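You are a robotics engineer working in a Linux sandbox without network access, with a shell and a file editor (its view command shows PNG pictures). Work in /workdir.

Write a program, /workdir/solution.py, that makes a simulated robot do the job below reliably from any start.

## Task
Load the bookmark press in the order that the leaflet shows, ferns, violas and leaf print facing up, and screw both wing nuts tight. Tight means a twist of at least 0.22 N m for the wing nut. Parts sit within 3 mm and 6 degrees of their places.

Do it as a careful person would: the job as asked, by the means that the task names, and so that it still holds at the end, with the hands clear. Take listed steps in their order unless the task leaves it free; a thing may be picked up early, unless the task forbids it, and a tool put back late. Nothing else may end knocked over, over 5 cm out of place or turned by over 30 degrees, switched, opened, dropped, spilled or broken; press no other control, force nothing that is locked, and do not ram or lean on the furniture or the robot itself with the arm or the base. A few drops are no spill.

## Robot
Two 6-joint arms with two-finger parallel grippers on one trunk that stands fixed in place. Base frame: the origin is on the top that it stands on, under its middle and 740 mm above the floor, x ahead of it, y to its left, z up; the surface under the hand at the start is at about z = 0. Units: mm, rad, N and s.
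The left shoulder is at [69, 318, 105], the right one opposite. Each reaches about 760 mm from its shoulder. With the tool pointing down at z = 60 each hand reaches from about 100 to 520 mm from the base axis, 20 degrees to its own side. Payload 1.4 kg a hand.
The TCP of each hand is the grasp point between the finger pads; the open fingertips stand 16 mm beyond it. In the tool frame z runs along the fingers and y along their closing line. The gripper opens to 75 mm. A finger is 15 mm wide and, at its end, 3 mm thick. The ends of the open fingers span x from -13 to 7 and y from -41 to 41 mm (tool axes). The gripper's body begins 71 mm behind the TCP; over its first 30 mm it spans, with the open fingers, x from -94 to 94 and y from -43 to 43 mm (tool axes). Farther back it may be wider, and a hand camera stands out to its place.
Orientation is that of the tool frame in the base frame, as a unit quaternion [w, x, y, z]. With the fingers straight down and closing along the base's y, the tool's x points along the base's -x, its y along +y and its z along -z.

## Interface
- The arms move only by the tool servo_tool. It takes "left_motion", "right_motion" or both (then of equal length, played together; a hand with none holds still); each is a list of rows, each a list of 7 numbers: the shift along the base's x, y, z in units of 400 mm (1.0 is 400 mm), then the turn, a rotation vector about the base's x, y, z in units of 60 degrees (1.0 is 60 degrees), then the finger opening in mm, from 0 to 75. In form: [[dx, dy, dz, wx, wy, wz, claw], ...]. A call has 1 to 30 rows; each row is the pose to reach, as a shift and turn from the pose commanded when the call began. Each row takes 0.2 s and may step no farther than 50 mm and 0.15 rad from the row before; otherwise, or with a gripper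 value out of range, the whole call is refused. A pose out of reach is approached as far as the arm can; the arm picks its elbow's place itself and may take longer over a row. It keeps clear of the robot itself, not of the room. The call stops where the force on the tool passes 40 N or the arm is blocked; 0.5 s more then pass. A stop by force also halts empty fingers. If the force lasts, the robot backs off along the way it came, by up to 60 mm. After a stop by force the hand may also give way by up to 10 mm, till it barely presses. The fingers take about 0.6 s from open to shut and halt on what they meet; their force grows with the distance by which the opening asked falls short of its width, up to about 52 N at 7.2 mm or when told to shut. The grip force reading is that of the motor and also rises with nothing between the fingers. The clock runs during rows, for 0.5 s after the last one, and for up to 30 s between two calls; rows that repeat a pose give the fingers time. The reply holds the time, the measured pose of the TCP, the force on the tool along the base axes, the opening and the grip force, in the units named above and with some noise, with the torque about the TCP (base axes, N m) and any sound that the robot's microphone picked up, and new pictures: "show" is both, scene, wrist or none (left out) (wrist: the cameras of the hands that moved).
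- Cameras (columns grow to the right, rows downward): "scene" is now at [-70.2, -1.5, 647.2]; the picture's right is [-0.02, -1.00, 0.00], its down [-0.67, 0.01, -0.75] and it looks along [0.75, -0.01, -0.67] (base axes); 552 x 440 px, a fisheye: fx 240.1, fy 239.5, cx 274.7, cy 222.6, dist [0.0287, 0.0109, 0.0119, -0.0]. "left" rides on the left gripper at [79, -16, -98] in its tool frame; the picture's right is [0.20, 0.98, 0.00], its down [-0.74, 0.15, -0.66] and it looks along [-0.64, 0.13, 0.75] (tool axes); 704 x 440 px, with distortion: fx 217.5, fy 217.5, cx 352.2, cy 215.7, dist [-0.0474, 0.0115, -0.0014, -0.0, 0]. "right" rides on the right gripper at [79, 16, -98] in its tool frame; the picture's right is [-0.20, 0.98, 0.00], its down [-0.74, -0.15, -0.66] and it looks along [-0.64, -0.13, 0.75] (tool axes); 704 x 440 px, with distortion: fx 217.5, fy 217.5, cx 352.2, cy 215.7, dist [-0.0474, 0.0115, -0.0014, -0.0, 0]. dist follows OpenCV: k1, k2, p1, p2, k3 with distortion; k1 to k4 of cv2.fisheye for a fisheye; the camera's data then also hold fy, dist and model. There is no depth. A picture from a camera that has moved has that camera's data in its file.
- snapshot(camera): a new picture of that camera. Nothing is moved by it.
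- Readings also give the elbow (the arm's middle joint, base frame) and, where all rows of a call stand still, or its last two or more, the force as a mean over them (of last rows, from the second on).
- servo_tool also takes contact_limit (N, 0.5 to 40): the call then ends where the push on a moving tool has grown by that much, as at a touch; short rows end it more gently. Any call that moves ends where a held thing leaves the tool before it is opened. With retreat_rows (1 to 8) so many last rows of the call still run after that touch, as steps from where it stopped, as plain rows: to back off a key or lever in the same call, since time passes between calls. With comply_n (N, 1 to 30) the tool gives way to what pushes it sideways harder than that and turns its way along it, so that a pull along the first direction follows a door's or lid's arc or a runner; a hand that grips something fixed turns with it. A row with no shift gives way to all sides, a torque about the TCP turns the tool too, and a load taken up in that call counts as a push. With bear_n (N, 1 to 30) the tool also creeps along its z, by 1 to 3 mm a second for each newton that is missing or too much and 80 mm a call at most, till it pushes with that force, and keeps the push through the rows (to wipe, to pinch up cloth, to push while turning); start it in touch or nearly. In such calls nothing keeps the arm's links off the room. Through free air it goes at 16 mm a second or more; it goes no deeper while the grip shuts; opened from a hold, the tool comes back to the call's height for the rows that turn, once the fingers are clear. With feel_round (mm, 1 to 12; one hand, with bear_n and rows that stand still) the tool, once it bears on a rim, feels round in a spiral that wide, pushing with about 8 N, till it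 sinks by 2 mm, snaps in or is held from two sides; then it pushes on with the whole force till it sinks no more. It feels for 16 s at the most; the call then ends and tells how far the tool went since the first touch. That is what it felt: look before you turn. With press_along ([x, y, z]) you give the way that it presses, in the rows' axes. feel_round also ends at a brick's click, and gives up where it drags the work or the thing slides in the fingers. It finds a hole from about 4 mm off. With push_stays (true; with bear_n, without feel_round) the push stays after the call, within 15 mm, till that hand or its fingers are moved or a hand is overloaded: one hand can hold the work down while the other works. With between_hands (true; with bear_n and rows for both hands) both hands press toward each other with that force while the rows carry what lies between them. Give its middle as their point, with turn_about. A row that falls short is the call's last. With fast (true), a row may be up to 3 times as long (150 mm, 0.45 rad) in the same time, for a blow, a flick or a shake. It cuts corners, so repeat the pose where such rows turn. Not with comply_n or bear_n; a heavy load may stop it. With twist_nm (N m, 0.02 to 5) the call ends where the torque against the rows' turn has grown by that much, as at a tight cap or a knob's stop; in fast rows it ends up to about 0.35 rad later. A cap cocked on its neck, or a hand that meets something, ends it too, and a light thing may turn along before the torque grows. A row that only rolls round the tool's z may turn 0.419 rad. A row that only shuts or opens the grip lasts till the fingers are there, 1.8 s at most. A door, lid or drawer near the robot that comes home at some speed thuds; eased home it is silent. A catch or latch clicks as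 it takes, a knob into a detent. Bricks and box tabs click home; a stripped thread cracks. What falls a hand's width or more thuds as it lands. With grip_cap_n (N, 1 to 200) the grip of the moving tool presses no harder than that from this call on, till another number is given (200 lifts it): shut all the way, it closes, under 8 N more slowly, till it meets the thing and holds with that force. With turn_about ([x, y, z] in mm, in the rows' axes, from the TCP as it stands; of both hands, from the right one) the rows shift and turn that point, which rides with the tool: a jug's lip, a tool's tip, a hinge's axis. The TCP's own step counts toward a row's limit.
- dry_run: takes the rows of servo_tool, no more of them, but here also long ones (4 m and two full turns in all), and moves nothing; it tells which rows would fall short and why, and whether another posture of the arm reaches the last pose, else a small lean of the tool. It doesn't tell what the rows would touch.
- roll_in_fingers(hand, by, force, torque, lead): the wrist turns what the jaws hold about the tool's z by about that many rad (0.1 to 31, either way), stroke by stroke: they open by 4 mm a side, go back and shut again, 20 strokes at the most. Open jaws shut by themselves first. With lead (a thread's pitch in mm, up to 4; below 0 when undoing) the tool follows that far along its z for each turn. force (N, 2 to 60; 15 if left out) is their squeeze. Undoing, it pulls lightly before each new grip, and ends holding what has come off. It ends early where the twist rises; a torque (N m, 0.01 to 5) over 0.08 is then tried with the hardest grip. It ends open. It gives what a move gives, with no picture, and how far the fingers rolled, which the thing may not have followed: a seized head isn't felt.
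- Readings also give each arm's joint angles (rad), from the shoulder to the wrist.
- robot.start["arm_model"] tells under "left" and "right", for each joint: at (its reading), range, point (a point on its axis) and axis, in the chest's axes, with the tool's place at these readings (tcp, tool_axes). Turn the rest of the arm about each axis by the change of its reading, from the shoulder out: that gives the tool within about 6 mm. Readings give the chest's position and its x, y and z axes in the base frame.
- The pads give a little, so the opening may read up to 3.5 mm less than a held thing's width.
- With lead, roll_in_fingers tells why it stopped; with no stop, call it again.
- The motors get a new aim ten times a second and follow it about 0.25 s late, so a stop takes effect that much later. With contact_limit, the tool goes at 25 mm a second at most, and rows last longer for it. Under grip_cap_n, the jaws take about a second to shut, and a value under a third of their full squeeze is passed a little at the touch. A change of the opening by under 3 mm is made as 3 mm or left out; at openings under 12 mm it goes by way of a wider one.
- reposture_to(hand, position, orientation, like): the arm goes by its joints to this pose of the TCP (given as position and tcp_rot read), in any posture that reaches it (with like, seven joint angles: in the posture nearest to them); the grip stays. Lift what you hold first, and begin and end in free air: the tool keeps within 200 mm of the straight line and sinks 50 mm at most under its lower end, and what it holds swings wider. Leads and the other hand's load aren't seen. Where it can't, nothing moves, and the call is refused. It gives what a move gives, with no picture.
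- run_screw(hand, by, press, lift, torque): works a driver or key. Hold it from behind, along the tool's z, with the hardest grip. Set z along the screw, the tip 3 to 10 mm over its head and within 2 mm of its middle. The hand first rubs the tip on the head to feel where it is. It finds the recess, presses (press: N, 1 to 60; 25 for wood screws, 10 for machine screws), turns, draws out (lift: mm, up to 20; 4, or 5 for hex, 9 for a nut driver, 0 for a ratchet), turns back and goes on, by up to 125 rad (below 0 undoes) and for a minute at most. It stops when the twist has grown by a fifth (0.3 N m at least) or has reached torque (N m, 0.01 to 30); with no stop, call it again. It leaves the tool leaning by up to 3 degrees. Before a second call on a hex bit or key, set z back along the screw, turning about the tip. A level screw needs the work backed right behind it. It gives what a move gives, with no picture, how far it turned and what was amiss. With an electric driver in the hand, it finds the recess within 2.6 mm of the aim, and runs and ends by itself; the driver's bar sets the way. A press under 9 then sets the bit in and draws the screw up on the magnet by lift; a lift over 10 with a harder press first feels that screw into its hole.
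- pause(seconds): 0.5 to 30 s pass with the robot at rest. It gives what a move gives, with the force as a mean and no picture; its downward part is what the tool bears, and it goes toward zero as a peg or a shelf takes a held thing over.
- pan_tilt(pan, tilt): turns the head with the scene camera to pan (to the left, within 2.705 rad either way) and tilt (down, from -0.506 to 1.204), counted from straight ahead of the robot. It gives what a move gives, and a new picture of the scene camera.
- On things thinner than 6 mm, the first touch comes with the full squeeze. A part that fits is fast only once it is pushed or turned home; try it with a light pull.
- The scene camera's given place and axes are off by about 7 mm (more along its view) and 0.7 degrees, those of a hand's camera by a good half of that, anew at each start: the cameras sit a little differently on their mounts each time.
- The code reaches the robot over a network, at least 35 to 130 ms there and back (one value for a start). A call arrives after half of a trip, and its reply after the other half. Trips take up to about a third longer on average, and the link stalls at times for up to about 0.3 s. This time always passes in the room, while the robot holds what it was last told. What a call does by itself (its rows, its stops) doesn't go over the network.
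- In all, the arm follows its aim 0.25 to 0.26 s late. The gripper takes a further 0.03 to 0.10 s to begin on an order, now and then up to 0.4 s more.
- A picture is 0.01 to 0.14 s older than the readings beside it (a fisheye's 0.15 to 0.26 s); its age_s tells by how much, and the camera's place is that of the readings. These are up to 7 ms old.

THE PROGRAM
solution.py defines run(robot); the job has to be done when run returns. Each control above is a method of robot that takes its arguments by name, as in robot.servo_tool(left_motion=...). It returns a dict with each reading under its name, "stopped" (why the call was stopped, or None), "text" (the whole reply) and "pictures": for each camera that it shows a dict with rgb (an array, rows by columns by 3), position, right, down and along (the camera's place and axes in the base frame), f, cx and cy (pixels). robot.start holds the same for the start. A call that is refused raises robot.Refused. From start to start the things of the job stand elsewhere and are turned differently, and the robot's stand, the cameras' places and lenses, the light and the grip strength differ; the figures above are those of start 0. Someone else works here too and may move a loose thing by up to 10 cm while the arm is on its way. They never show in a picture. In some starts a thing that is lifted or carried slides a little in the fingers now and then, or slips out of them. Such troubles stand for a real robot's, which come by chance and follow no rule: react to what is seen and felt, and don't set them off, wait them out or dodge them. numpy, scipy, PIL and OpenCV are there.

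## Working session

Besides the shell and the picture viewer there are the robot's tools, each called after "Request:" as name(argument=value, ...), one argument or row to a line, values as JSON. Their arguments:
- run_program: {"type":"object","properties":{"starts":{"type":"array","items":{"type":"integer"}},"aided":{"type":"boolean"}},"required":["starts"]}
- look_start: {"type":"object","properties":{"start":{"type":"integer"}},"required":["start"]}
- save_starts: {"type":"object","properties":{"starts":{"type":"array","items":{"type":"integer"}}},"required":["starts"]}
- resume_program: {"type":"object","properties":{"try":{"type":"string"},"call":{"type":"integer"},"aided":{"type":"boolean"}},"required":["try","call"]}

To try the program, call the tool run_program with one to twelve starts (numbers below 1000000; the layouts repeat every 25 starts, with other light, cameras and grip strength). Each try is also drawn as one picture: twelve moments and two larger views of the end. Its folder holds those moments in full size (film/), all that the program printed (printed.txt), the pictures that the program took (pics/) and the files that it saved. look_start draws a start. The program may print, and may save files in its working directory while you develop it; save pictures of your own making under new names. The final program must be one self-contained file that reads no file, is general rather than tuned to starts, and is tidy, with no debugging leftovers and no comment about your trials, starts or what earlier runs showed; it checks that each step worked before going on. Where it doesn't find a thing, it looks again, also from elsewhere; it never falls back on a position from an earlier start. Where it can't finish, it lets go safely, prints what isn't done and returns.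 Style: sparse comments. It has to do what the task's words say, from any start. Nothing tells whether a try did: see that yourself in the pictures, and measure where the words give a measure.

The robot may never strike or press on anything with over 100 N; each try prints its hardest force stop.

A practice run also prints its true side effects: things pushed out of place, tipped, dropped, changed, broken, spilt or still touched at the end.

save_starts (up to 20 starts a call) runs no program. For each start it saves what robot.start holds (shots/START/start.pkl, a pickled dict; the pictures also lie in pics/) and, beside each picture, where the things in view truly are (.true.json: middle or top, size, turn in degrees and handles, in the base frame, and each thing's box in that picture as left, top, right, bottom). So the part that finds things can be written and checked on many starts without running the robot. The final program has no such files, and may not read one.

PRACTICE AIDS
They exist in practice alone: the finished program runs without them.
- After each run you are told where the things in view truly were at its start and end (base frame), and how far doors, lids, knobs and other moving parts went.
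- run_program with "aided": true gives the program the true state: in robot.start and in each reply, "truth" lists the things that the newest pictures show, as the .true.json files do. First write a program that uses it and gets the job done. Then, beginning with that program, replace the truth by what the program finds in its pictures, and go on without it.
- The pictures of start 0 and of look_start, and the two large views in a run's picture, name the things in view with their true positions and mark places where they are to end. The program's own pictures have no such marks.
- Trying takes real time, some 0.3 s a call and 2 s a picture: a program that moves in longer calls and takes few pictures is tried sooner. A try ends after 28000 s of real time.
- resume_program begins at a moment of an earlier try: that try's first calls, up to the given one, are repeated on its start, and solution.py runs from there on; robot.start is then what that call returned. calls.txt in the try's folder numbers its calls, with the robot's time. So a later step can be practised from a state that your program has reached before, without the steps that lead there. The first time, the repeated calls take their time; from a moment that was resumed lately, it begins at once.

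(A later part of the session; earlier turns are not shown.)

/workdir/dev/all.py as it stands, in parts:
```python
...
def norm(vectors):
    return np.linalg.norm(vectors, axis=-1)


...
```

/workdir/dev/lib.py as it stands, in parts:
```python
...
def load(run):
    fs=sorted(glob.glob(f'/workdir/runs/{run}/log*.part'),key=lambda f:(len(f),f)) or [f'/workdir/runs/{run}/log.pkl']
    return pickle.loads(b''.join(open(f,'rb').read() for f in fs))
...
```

View /workdir/a.png

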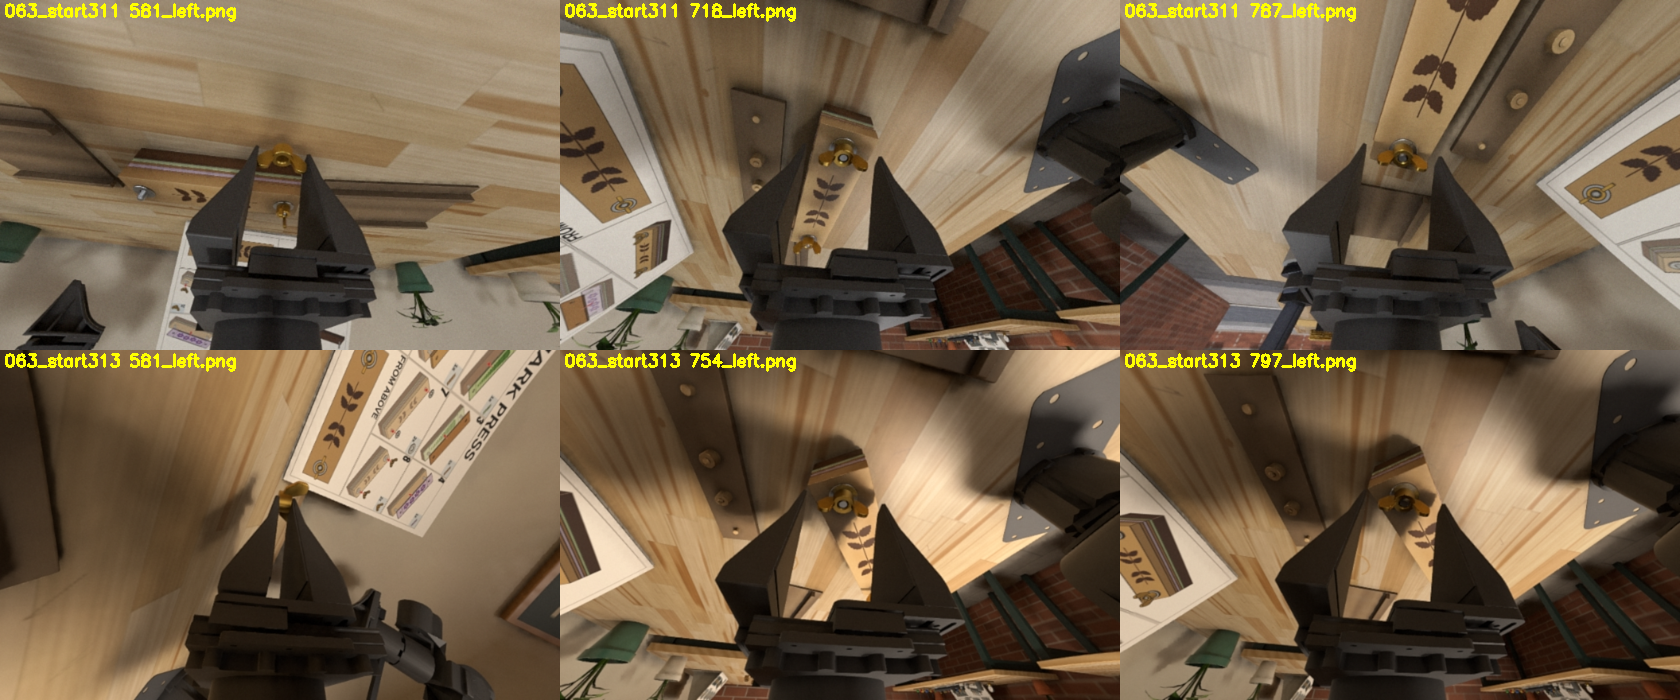

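View /workdir/runs/063_start311/film.png

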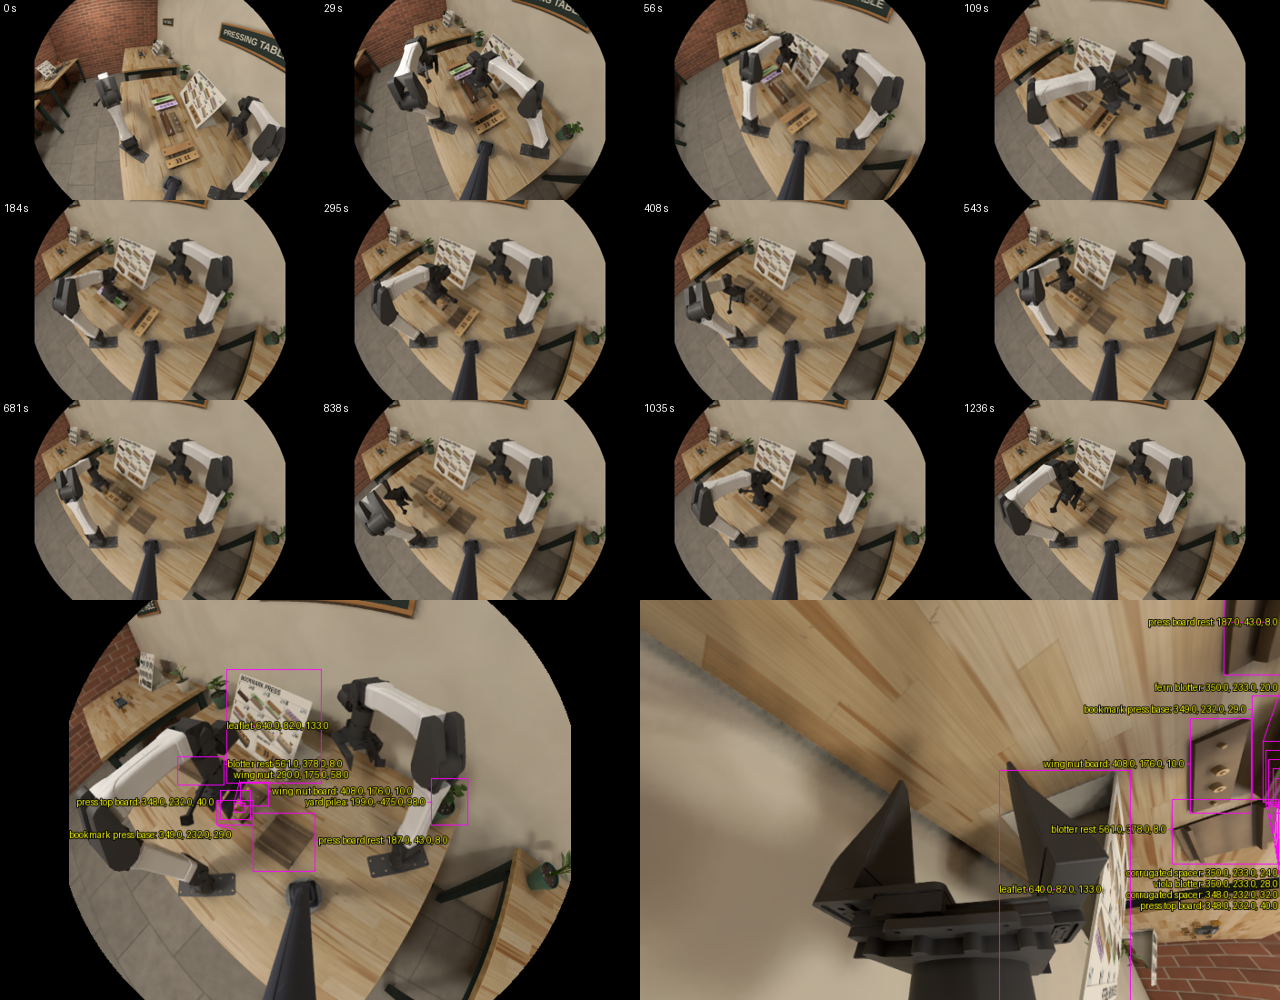

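```bash
cd /workdir && python3 - <<'EOF'
import glob,cv2,numpy as np,os
ps=sorted(glob.glob('runs/063_start313/pics/*.png'),key=lambda p:int(os.path.basename(p).split('_')[0]))
ims=[]
for p in (ps[-25],ps[-24],ps[-14],ps[-13],ps[-12],ps[-11]):
    im=cv2.resize(cv2.imread(p),(560,350)); cv2.putText(im,os.path.basename(p),(4,16),0,.55,(0,255,255),2); ims.append(im)
cv2.imwrite('a.png',np.vstack([np.hstack(ims[:3]),np.hstack(ims[3:])]))
EOF
```

```text
(no output)
```

View /workdir/a.png

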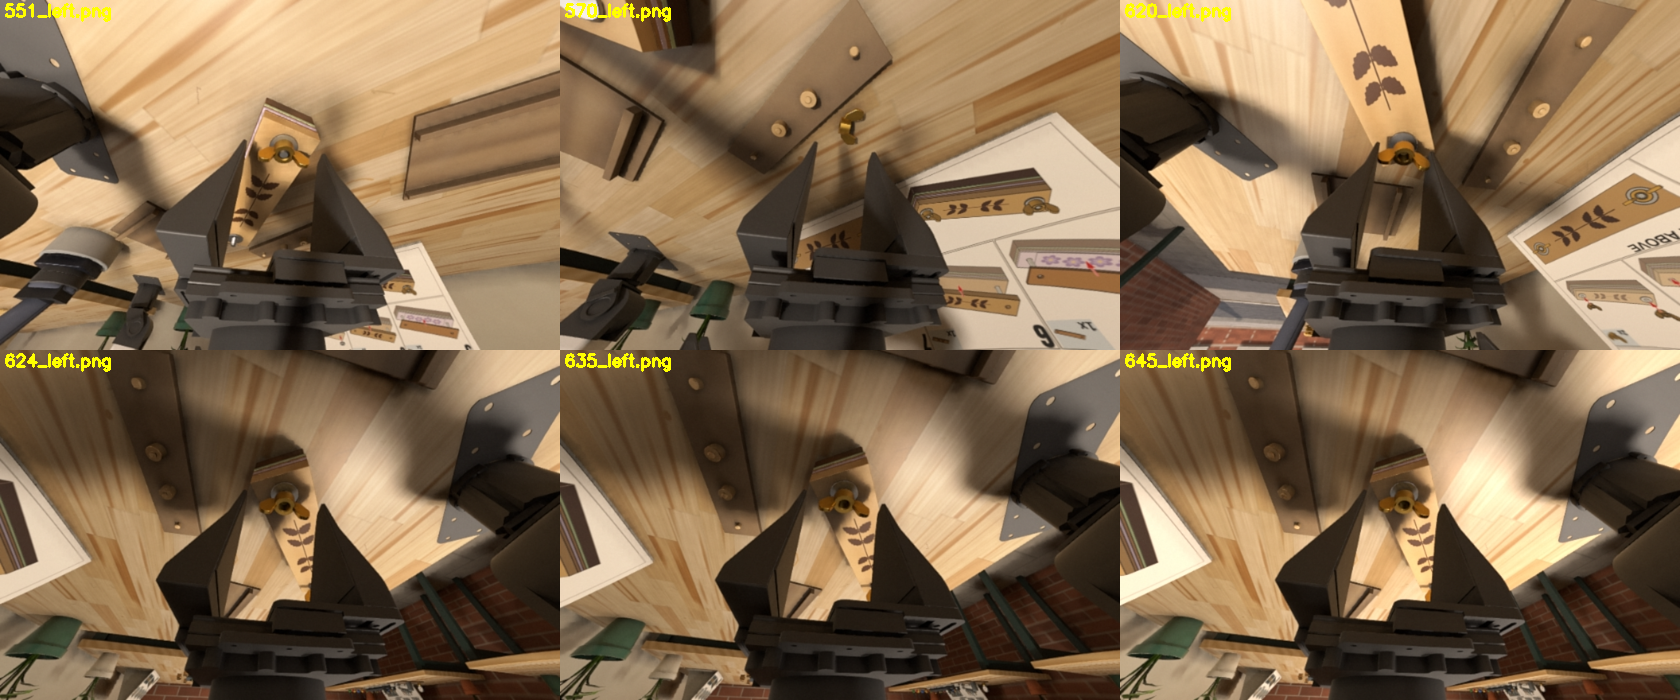

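Request:
run_program(
  starts=[316,317,319,321,326],
)

```text
start 316: the program ran to its end; ended at 1367 s after 829 calls; force stops 0; side effects: none; picture: runs/064_start316/film.png
truly, at the start (base frame, mm): bookmark press base middle [328.0, 387.0, 29.0], turned -27.0 degrees; fern blotter middle [543.0, 476.0, 18.0], turned -42.0 degrees; corrugated spacer middle [216.0, 115.0, 18.0], turned -30.0 degrees; viola blotter middle [490.0, 417.0, 18.0], turned -42.0 degrees; corrugated spacer middle [597.0, 535.0, 18.0], turned -42.0 degrees; press top board middle [237.0, -26.0, 18.0], turned 158.0 degrees; wide washer middle [442.0, 262.0, 19.0], turned -147.0 degrees; wide washer middle [405.0, 239.0, 19.0], turned -147.0 degrees; wing nut middle [437.0, 134.0, 9.0], turned 25.0 degrees; wing nut middle [482.0, 230.0, 9.0], turned -93.0 degrees; yard pilea middle [235.0, -440.0, 98.0], turned 153.0 degrees; leaflet middle [593.0, 46.0, 133.0], turned -141.0 degrees; press board rest middle [196.0, 80.0, 8.0], turned -120.0 degrees; blotter rest middle [543.0, 476.0, 8.0], turned -132.0 degrees
truly, at the end (base frame, mm): bookmark press base middle [310.0, 375.0, 29.0], turned -36.0 degrees; fern blotter middle [309.0, 375.0, 20.0], turned -36.0 degrees; corrugated spacer middle [309.0, 375.0, 24.0], turned -36.0 degrees; viola blotter middle [309.0, 375.0, 28.0], turned -36.0 degrees; corrugated spacer middle [309.0, 375.0, 32.0], turned -36.0 degrees; press top board middle [309.0, 375.0, 40.0], turned 144.0 degrees; wide washer middle [376.0, 326.0, 47.0], turned -117.0 degrees; wide washer middle [243.0, 423.0, 47.0], turned 92.0 degrees; wing nut middle [244.0, 423.0, 58.0], turned 178.0 degrees; wing nut middle [376.0, 326.0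, 58.0], turned -25.0 degrees; wing nut board middle [424.0, 251.0, 10.0], turned -147.0 degrees; yard pilea middle [235.0, -440.0, 98.0], turned 153.0 degrees; blotter rest middle [543.0, 476.0, 8.0], turned -132.0 degrees; press board rest middle [196.0, 80.0, 8.0], turned -120.0 degrees; leaflet middle [593.0, 46.0, 133.0], turned -141.0 degrees
The press is loaded and both wing nuts are tight.

start 317: the program ran to its end; ended at 1275 s after 817 calls; force stops 0; side effects: none; picture: runs/064_start317/film.png
truly, at the start (base frame, mm): bookmark press base middle [261.0, 287.0, 29.0], turned 121.0 degrees; fern blotter middle [563.0, 450.0, 18.0], turned -18.0 degrees; corrugated spacer middle [232.0, 130.0, 18.0], turned -20.0 degrees; viola blotter middle [539.0, 374.0, 18.0], turned -18.0 degrees; corrugated spacer middle [587.0, 526.0, 18.0], turned -18.0 degrees; press top board middle [224.0, 29.0, 22.0], turned 165.0 degrees; wide washer middle [460.0, 205.0, 19.0], turned -135.0 degrees; wide washer middle [429.0, 174.0, 19.0], turned -135.0 degrees; wing nut middle [465.0, 295.0, 9.0], turned -137.0 degrees; wing nut middle [524.0, 239.0, 17.0], turned 46.0 degrees; yard pilea middle [235.0, -440.0, 98.0], turned 153.0 degrees; leaflet middle [584.0, 84.0, 133.0], turned -134.0 degrees; press board rest middle [219.0, 93.0, 8.0], turned -110.0 degrees; blotter rest middle [563.0, 450.0, 8.0], turned -108.0 degrees; wing nut board middle [445.0, 190.0, 10.0], turned -135.0 degrees
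truly, at the end (base frame, mm): bookmark press base middle [279.0, 279.0, 29.0], turned 118.0 degrees; fern blotter middle [279.0, 279.0, 20.0], turned -62.0 degrees; corrugated spacer middle [279.0, 279.0, 24.0], turned -62.0 degrees; viola blotter middle [279.0, 278.0, 28.0], turned -62.0 degrees; corrugated spacer middle [279.0, 280.0, 32.0], turned -62.0 degrees; press top board middle [278.0, 280.0, 40.0], turned 118.0 degrees; wide washer middle [317.0, 207.0, 47.0], turned 67.0 degrees; wide washer middle [241.0, 352.0, 47.0], turned -108.0 degrees; wing nut middle [241.0, 352.0, 58.0], turned -2.0 degrees; wing nut middle [318.0, 207.0, 58.0], turned 137.0 degrees; wing nut board middle [442.0, 190.0, 10.0], turned -134.0 degrees; press board rest middle [219.0, 93.0, 8.0], turned -110.0 degrees; yard pilea middle [235.0, -440.0, 98.0], turned 153.0 degrees; leaflet middle [584.0, 84.0, 133.0], turned -134.0 degrees; blotter rest middle [563.0, 450.0, 8.0], turned -108.0 degrees
The press is loaded and both wing nuts are tight.

start 319: the program ran to its end; ended at 1296 s after 862 calls; force stops 0; side effects: none; picture: runs/064_start319/film.png
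truly, at the start (base frame, mm): bookmark press base middle [235.0, 320.0, 29.0], turned -153.0 degrees; fern blotter middle [478.0, 463.0, 18.0], turned -23.0 degrees; corrugated spacer middle [210.0, 95.0, 18.0], turned -55.0 degrees; viola blotter middle [446.0, 389.0, 18.0], turned -23.0 degrees; corrugated spacer middle [510.0, 536.0, 18.0], turned -23.0 degrees; press top board middle [134.0, 22.0, 22.0], turned 122.0 degrees; wide washer middle [419.0, 177.0, 19.0], turned -137.0 degrees; wide washer middle [386.0, 147.0, 19.0], turned -137.0 degrees; wing nut middle [417.0, 87.0, 9.0], turned -42.0 degrees; wing nut middle [400.0, 255.0, 9.0], turned -158.0 degrees; wing nut board middle [403.0, 162.0, 10.0], turned -137.0 degrees; blotter rest middle [478.0, 463.0, 8.0], turned -113.0 degrees; yard pilea middle [199.0, -475.0, 98.0], turned 153.0 degrees; press board rest middle [178.0, 72.0, 8.0], turned -145.0 degrees; leaflet middle [571.0, -10.0, 133.0], turned -123.0 degrees
truly, at the end (base frame, mm): bookmark press base middle [235.0, 323.0, 29.0], turned -153.0 degrees; corrugated spacer middle [235.0, 322.0, 24.0], turned 27.0 degrees; press top board middle [236.0, 323.0, 40.0], turned -153.0 degrees; wide washer middle [163.0, 285.0, 47.0], turned -168.0 degrees; wide washer middle [308.0, 361.0, 47.0], turned 127.0 degrees; wing nut middle [308.0, 361.0, 58.0], turned -43.0 degrees; wing nut middle [163.0, 285.0, 58.0], turned -65.0 degrees; yard pilea middle [199.0, -475.0, 98.0], turned 153.0 degrees; wing nut board middle [403.0, 162.0, 10.0], turned -137.0 degrees; blotter rest middle [478.0, 463.0, 8.0], turned -113.0 degrees; press board rest middle [177.0, 72.0, 8.0], turned -145.0 degrees; leaflet middle [571.0, -10.0, 133.0], turned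 -123.0 degrees
The press is loaded and both wing nuts are tight.

start 321: the program ran to its end; ended at 1335 s after 841 calls; force stops 0; side effects: none; picture: runs/064_start321/film.png
truly, at the start (base frame, mm): bookmark press base middle [146.0, 73.0, 29.0], turned 1.0 degrees; fern blotter middle [280.0, 270.0, 18.0], turned -21.0 degrees; corrugated spacer middle [368.0, -173.0, 18.0], turned 15.0 degrees; viola blotter middle [251.0, 195.0, 18.0], turned -21.0 degrees; corrugated spacer middle [309.0, 345.0, 18.0], turned -21.0 degrees; press top board middle [462.0, -308.0, 17.0], turned -80.0 degrees; wide washer middle [355.0, -22.0, 19.0], turned -73.0 degrees; wing nut middle [305.0, -8.0, 9.0], turned -90.0 degrees; wing nut middle [457.0, 83.0, 9.0], turned -67.0 degrees; press board rest middle [378.0, -212.0, 8.0], turned -75.0 degrees; blotter rest middle [280.0, 270.0, 8.0], turned -111.0 degrees; wing nut board middle [348.0, -1.0, 10.0], turned -73.0 degrees; leaflet middle [635.0, -9.0, 133.0], turned -90.0 degrees; yard pothos middle [687.0, 605.0, 87.0], turned -95.0 degrees; yard pilea middle [677.0, -595.0, 98.0], turned -162.0 degrees
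truly, at the end (base frame, mm): bookmark press base middle [147.0, 75.0, 29.0], turned -8.0 degrees; press top board middle [147.0, 74.0, 40.0], turned -8.0 degrees; wide washer middle [65.0, 86.0, 47.0], turned 150.0 degrees; wide washer middle [228.0, 64.0, 47.0], turned -31.0 degrees; wing nut middle [228.0, 64.0, 58.0], turned 128.0 degrees; wing nut middle [65.0, 85.0, 58.0], turned 123.0 degrees; press board rest middle [378.0, -212.0, 8.0], turned -75.0 degrees; blotter rest middle [280.0, 270.0, 8.0], turned -111.0 degrees; wing nut board middle [348.0, -1.0, 10.0], turned -73.0 degrees; leaflet middle [635.0, -9.0, 133.0], turned -90.0 degrees; yard pilea middle [677.0, -595.0, 98.0], turned -162.0 degrees
The press is loaded and both wing nuts are tight.

start 326: the program ran to its end; ended at 1258 s after 795 calls; force stops 0; side effects: none; picture: runs/064_start326/film.png
truly, at the start (base frame, mm): bookmark press base middle [277.0, 88.0, 29.0], turned -87.0 degrees; fern blotter middle [329.0, 334.0, 18.0], turned 7.0 degrees; corrugated spacer middle [353.0, -92.0, 18.0], turned -18.0 degrees; viola blotter middle [340.0, 255.0, 18.0], turned 7.0 degrees; corrugated spacer middle [319.0, 413.0, 18.0], turned 7.0 degrees; press top board middle [394.0, -236.0, 9.0], turned -134.0 degrees; wide washer middle [380.0, 101.0, 19.0], turned -89.0 degrees; wide washer middle [381.0, 57.0, 19.0], turned -89.0 degrees; wing nut middle [205.0, 136.0, 9.0], turned -60.0 degrees; wing nut middle [199.0, -1.0, 9.0], turned -70.0 degrees; blotter rest middle [329.0, 334.0, 8.0], turned -83.0 degrees; press board rest middle [341.0, -130.0, 8.0], turned -108.0 degrees; wing nut board middle [381.0, 79.0, 10.0], turned -89.0 degrees; leaflet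 middle [624.0, 72.0, 133.0], turned -94.0 degrees; yard pilea middle [677.0, -495.0, 98.0], turned -162.0 degrees
truly, at the end (base frame, mm): bookmark press base middle [281.0, 99.0, 29.0], turned -87.0 degrees; fern blotter middle [281.0, 99.0, 20.0], turned -87.0 degrees; corrugated spacer middle [281.0, 99.0, 32.0], turned -87.0 degrees; viola blotter middle [280.0, 99.0, 28.0], turned -87.0 degrees; corrugated spacer middle [280.0, 99.0, 24.0], turned -87.0 degrees; press top board middle [281.0, 99.0, 40.0], turned -87.0 degrees; wide washer middle [276.0, 180.0, 47.0], turned -158.0 degrees; wide washer middle [285.0, 17.0, 47.0], turned -109.0 degrees; wing nut middle [285.0, 17.0, 58.0], turned 89.0 degrees; wing nut middle [277.0, 180.0, 58.0], turned 110.0 degrees; wing nut board middle [380.0, 79.0, 10.0], turned -89.0 degrees; press board rest middle [341.0, -130.0, 8.0], turned -108.0 degrees; leaflet middle [624.0, 72.0, 133.0], turned -94.0 degrees; blotter rest middle [329.0, 334.0, 8.0], turned -83.0 degrees; yard pilea middle [677.0, -495.0, 98.0], turned -162.0 degrees
The press is loaded and both wing nuts are tight.
```

```bash
cd /workdir && md5sum solution.py /tmp/clean_v3.py && cat $(ls runs/064_start321/pics/*left.json | tail -1) | head -c 700; echo; cat runs/06[34]_*/calls.txt | cut -d' ' -f4- | sort | uniq -c; python3 - <<'EOF'
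import glob,cv2,numpy as np,os
rows=[]
for r in ('063_start314','064_start319','064_start321'):
    ps=[p for p in sorted(glob.glob(f'runs/{r}/pics/*.png'),key=lambda p:int(os.path.basename(p).split('_')[0])) if 'scene' not in p]
    ps=ps[16:64]
    ims=[]
    for p in ps:
        im=cv2.resize(cv2.imread(p)[40:340,150:550],(160,120),interpolation=cv2.INTER_AREA); cv2.putText(im,r[-3:]+':'+os.path.basename(p)[:3],(2,10),0,.35,(0,255,255),1); ims.append(im)
    rows+= [np.hstack(ims[i:i+12]) for i in range(0,48,12)]
cv2.imwrite('a.png',np.vstack(rows))
EOF
```

```text
32682c6543c1f4223f3b5a374ff19924  solution.py
32682c6543c1f4223f3b5a374ff19924  /tmp/clean_v3.py
{"position": [67.5, 66.4, 178.7], "right": [-0.0826, 0.9964, 0.0201], "down": [0.7787, 0.052, 0.6252], "along": [0.6219, 0.0674, -0.7802], "f": 217.5, "cx": 352.2, "cy": 215.7, "fy": 217.5, "dist": [-0.0474, 0.0115, -0.0014, -0.0, 0], "model": "radial", "age_s": 0.043}
     47 pan_tilt
      1 reposture_to
   6841 servo_tool
   1205 snapshot
```

View /workdir/a.png

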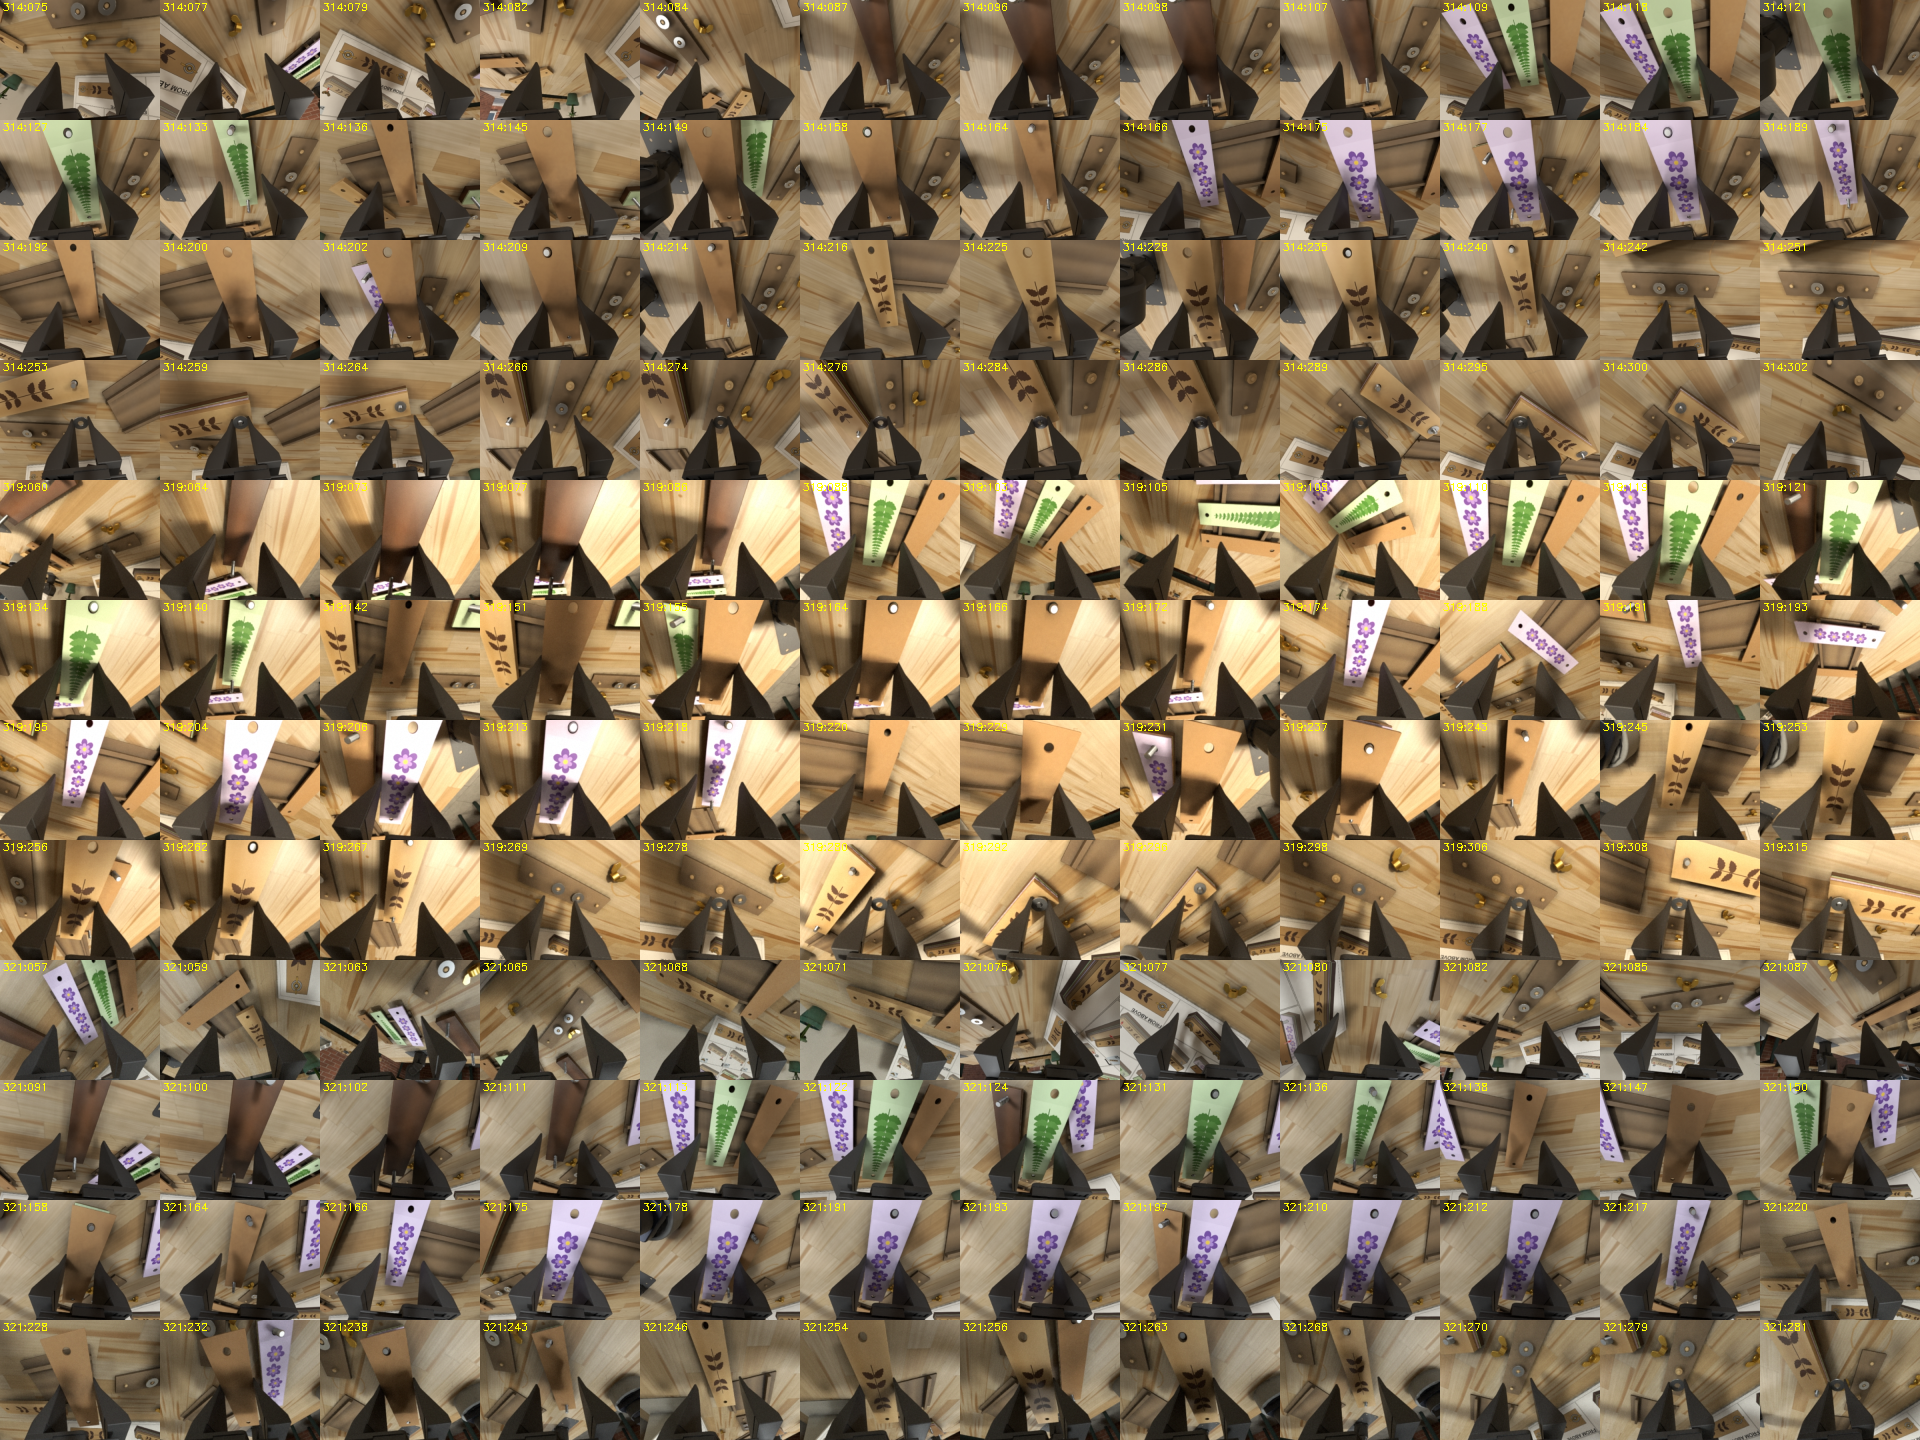

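```bash
cd /workdir && python3 - <<'EOF'
import glob,cv2,numpy as np,os,json
def sheet(rs,out,first=0):
    rows=[]
    for r in rs:
        ps=[p for p in sorted(glob.glob(f'runs/{r}/pics/*.png'),key=lambda p:int(os.path.basename(p).split('_')[0])) if 'scene' not in p]
        keep=[];last=None
        for p in ps[(64 if r[-3:] in('314','319','321') else 14):]:
            j=json.load(open(p[:-3]+'json'));pos=np.array(j['position'])
            n=int(os.path.basename(p).split('_')[0])
            if n<330 or last is None or np.linalg.norm(pos-last)>9: keep.append(p)
            last=pos
        ims=[]
        for p in keep:
            im=cv2.resize(cv2.imread(p)[60:330,170:530],(120,90),interpolation=cv2.INTER_AREA); cv2.rectangle(im,(0,0),(52,10),(0,0,0),-1);cv2.putText(im,r[-3:]+':'+os.path.basename(p)[:3],(1,8),0,.35,(0,255,255),1); ims.append(im)
        ims+=[0*ims[0]]*(-len(ims)%16)
        rows+= [np.hstack(ims[i:i+16]) for i in range(0,len(ims),16)]
    cv2.imwrite(out,np.vstack(rows));print(len(rows))
sheet(['063_start310','063_start311','063_start312'],'a.png')
sheet(['063_start313','064_start316','064_start317'],'b.png')
sheet(['064_start326','063_start314','064_start319','064_start321'],'c.png')
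EOF
```

```text
16
16
12
```

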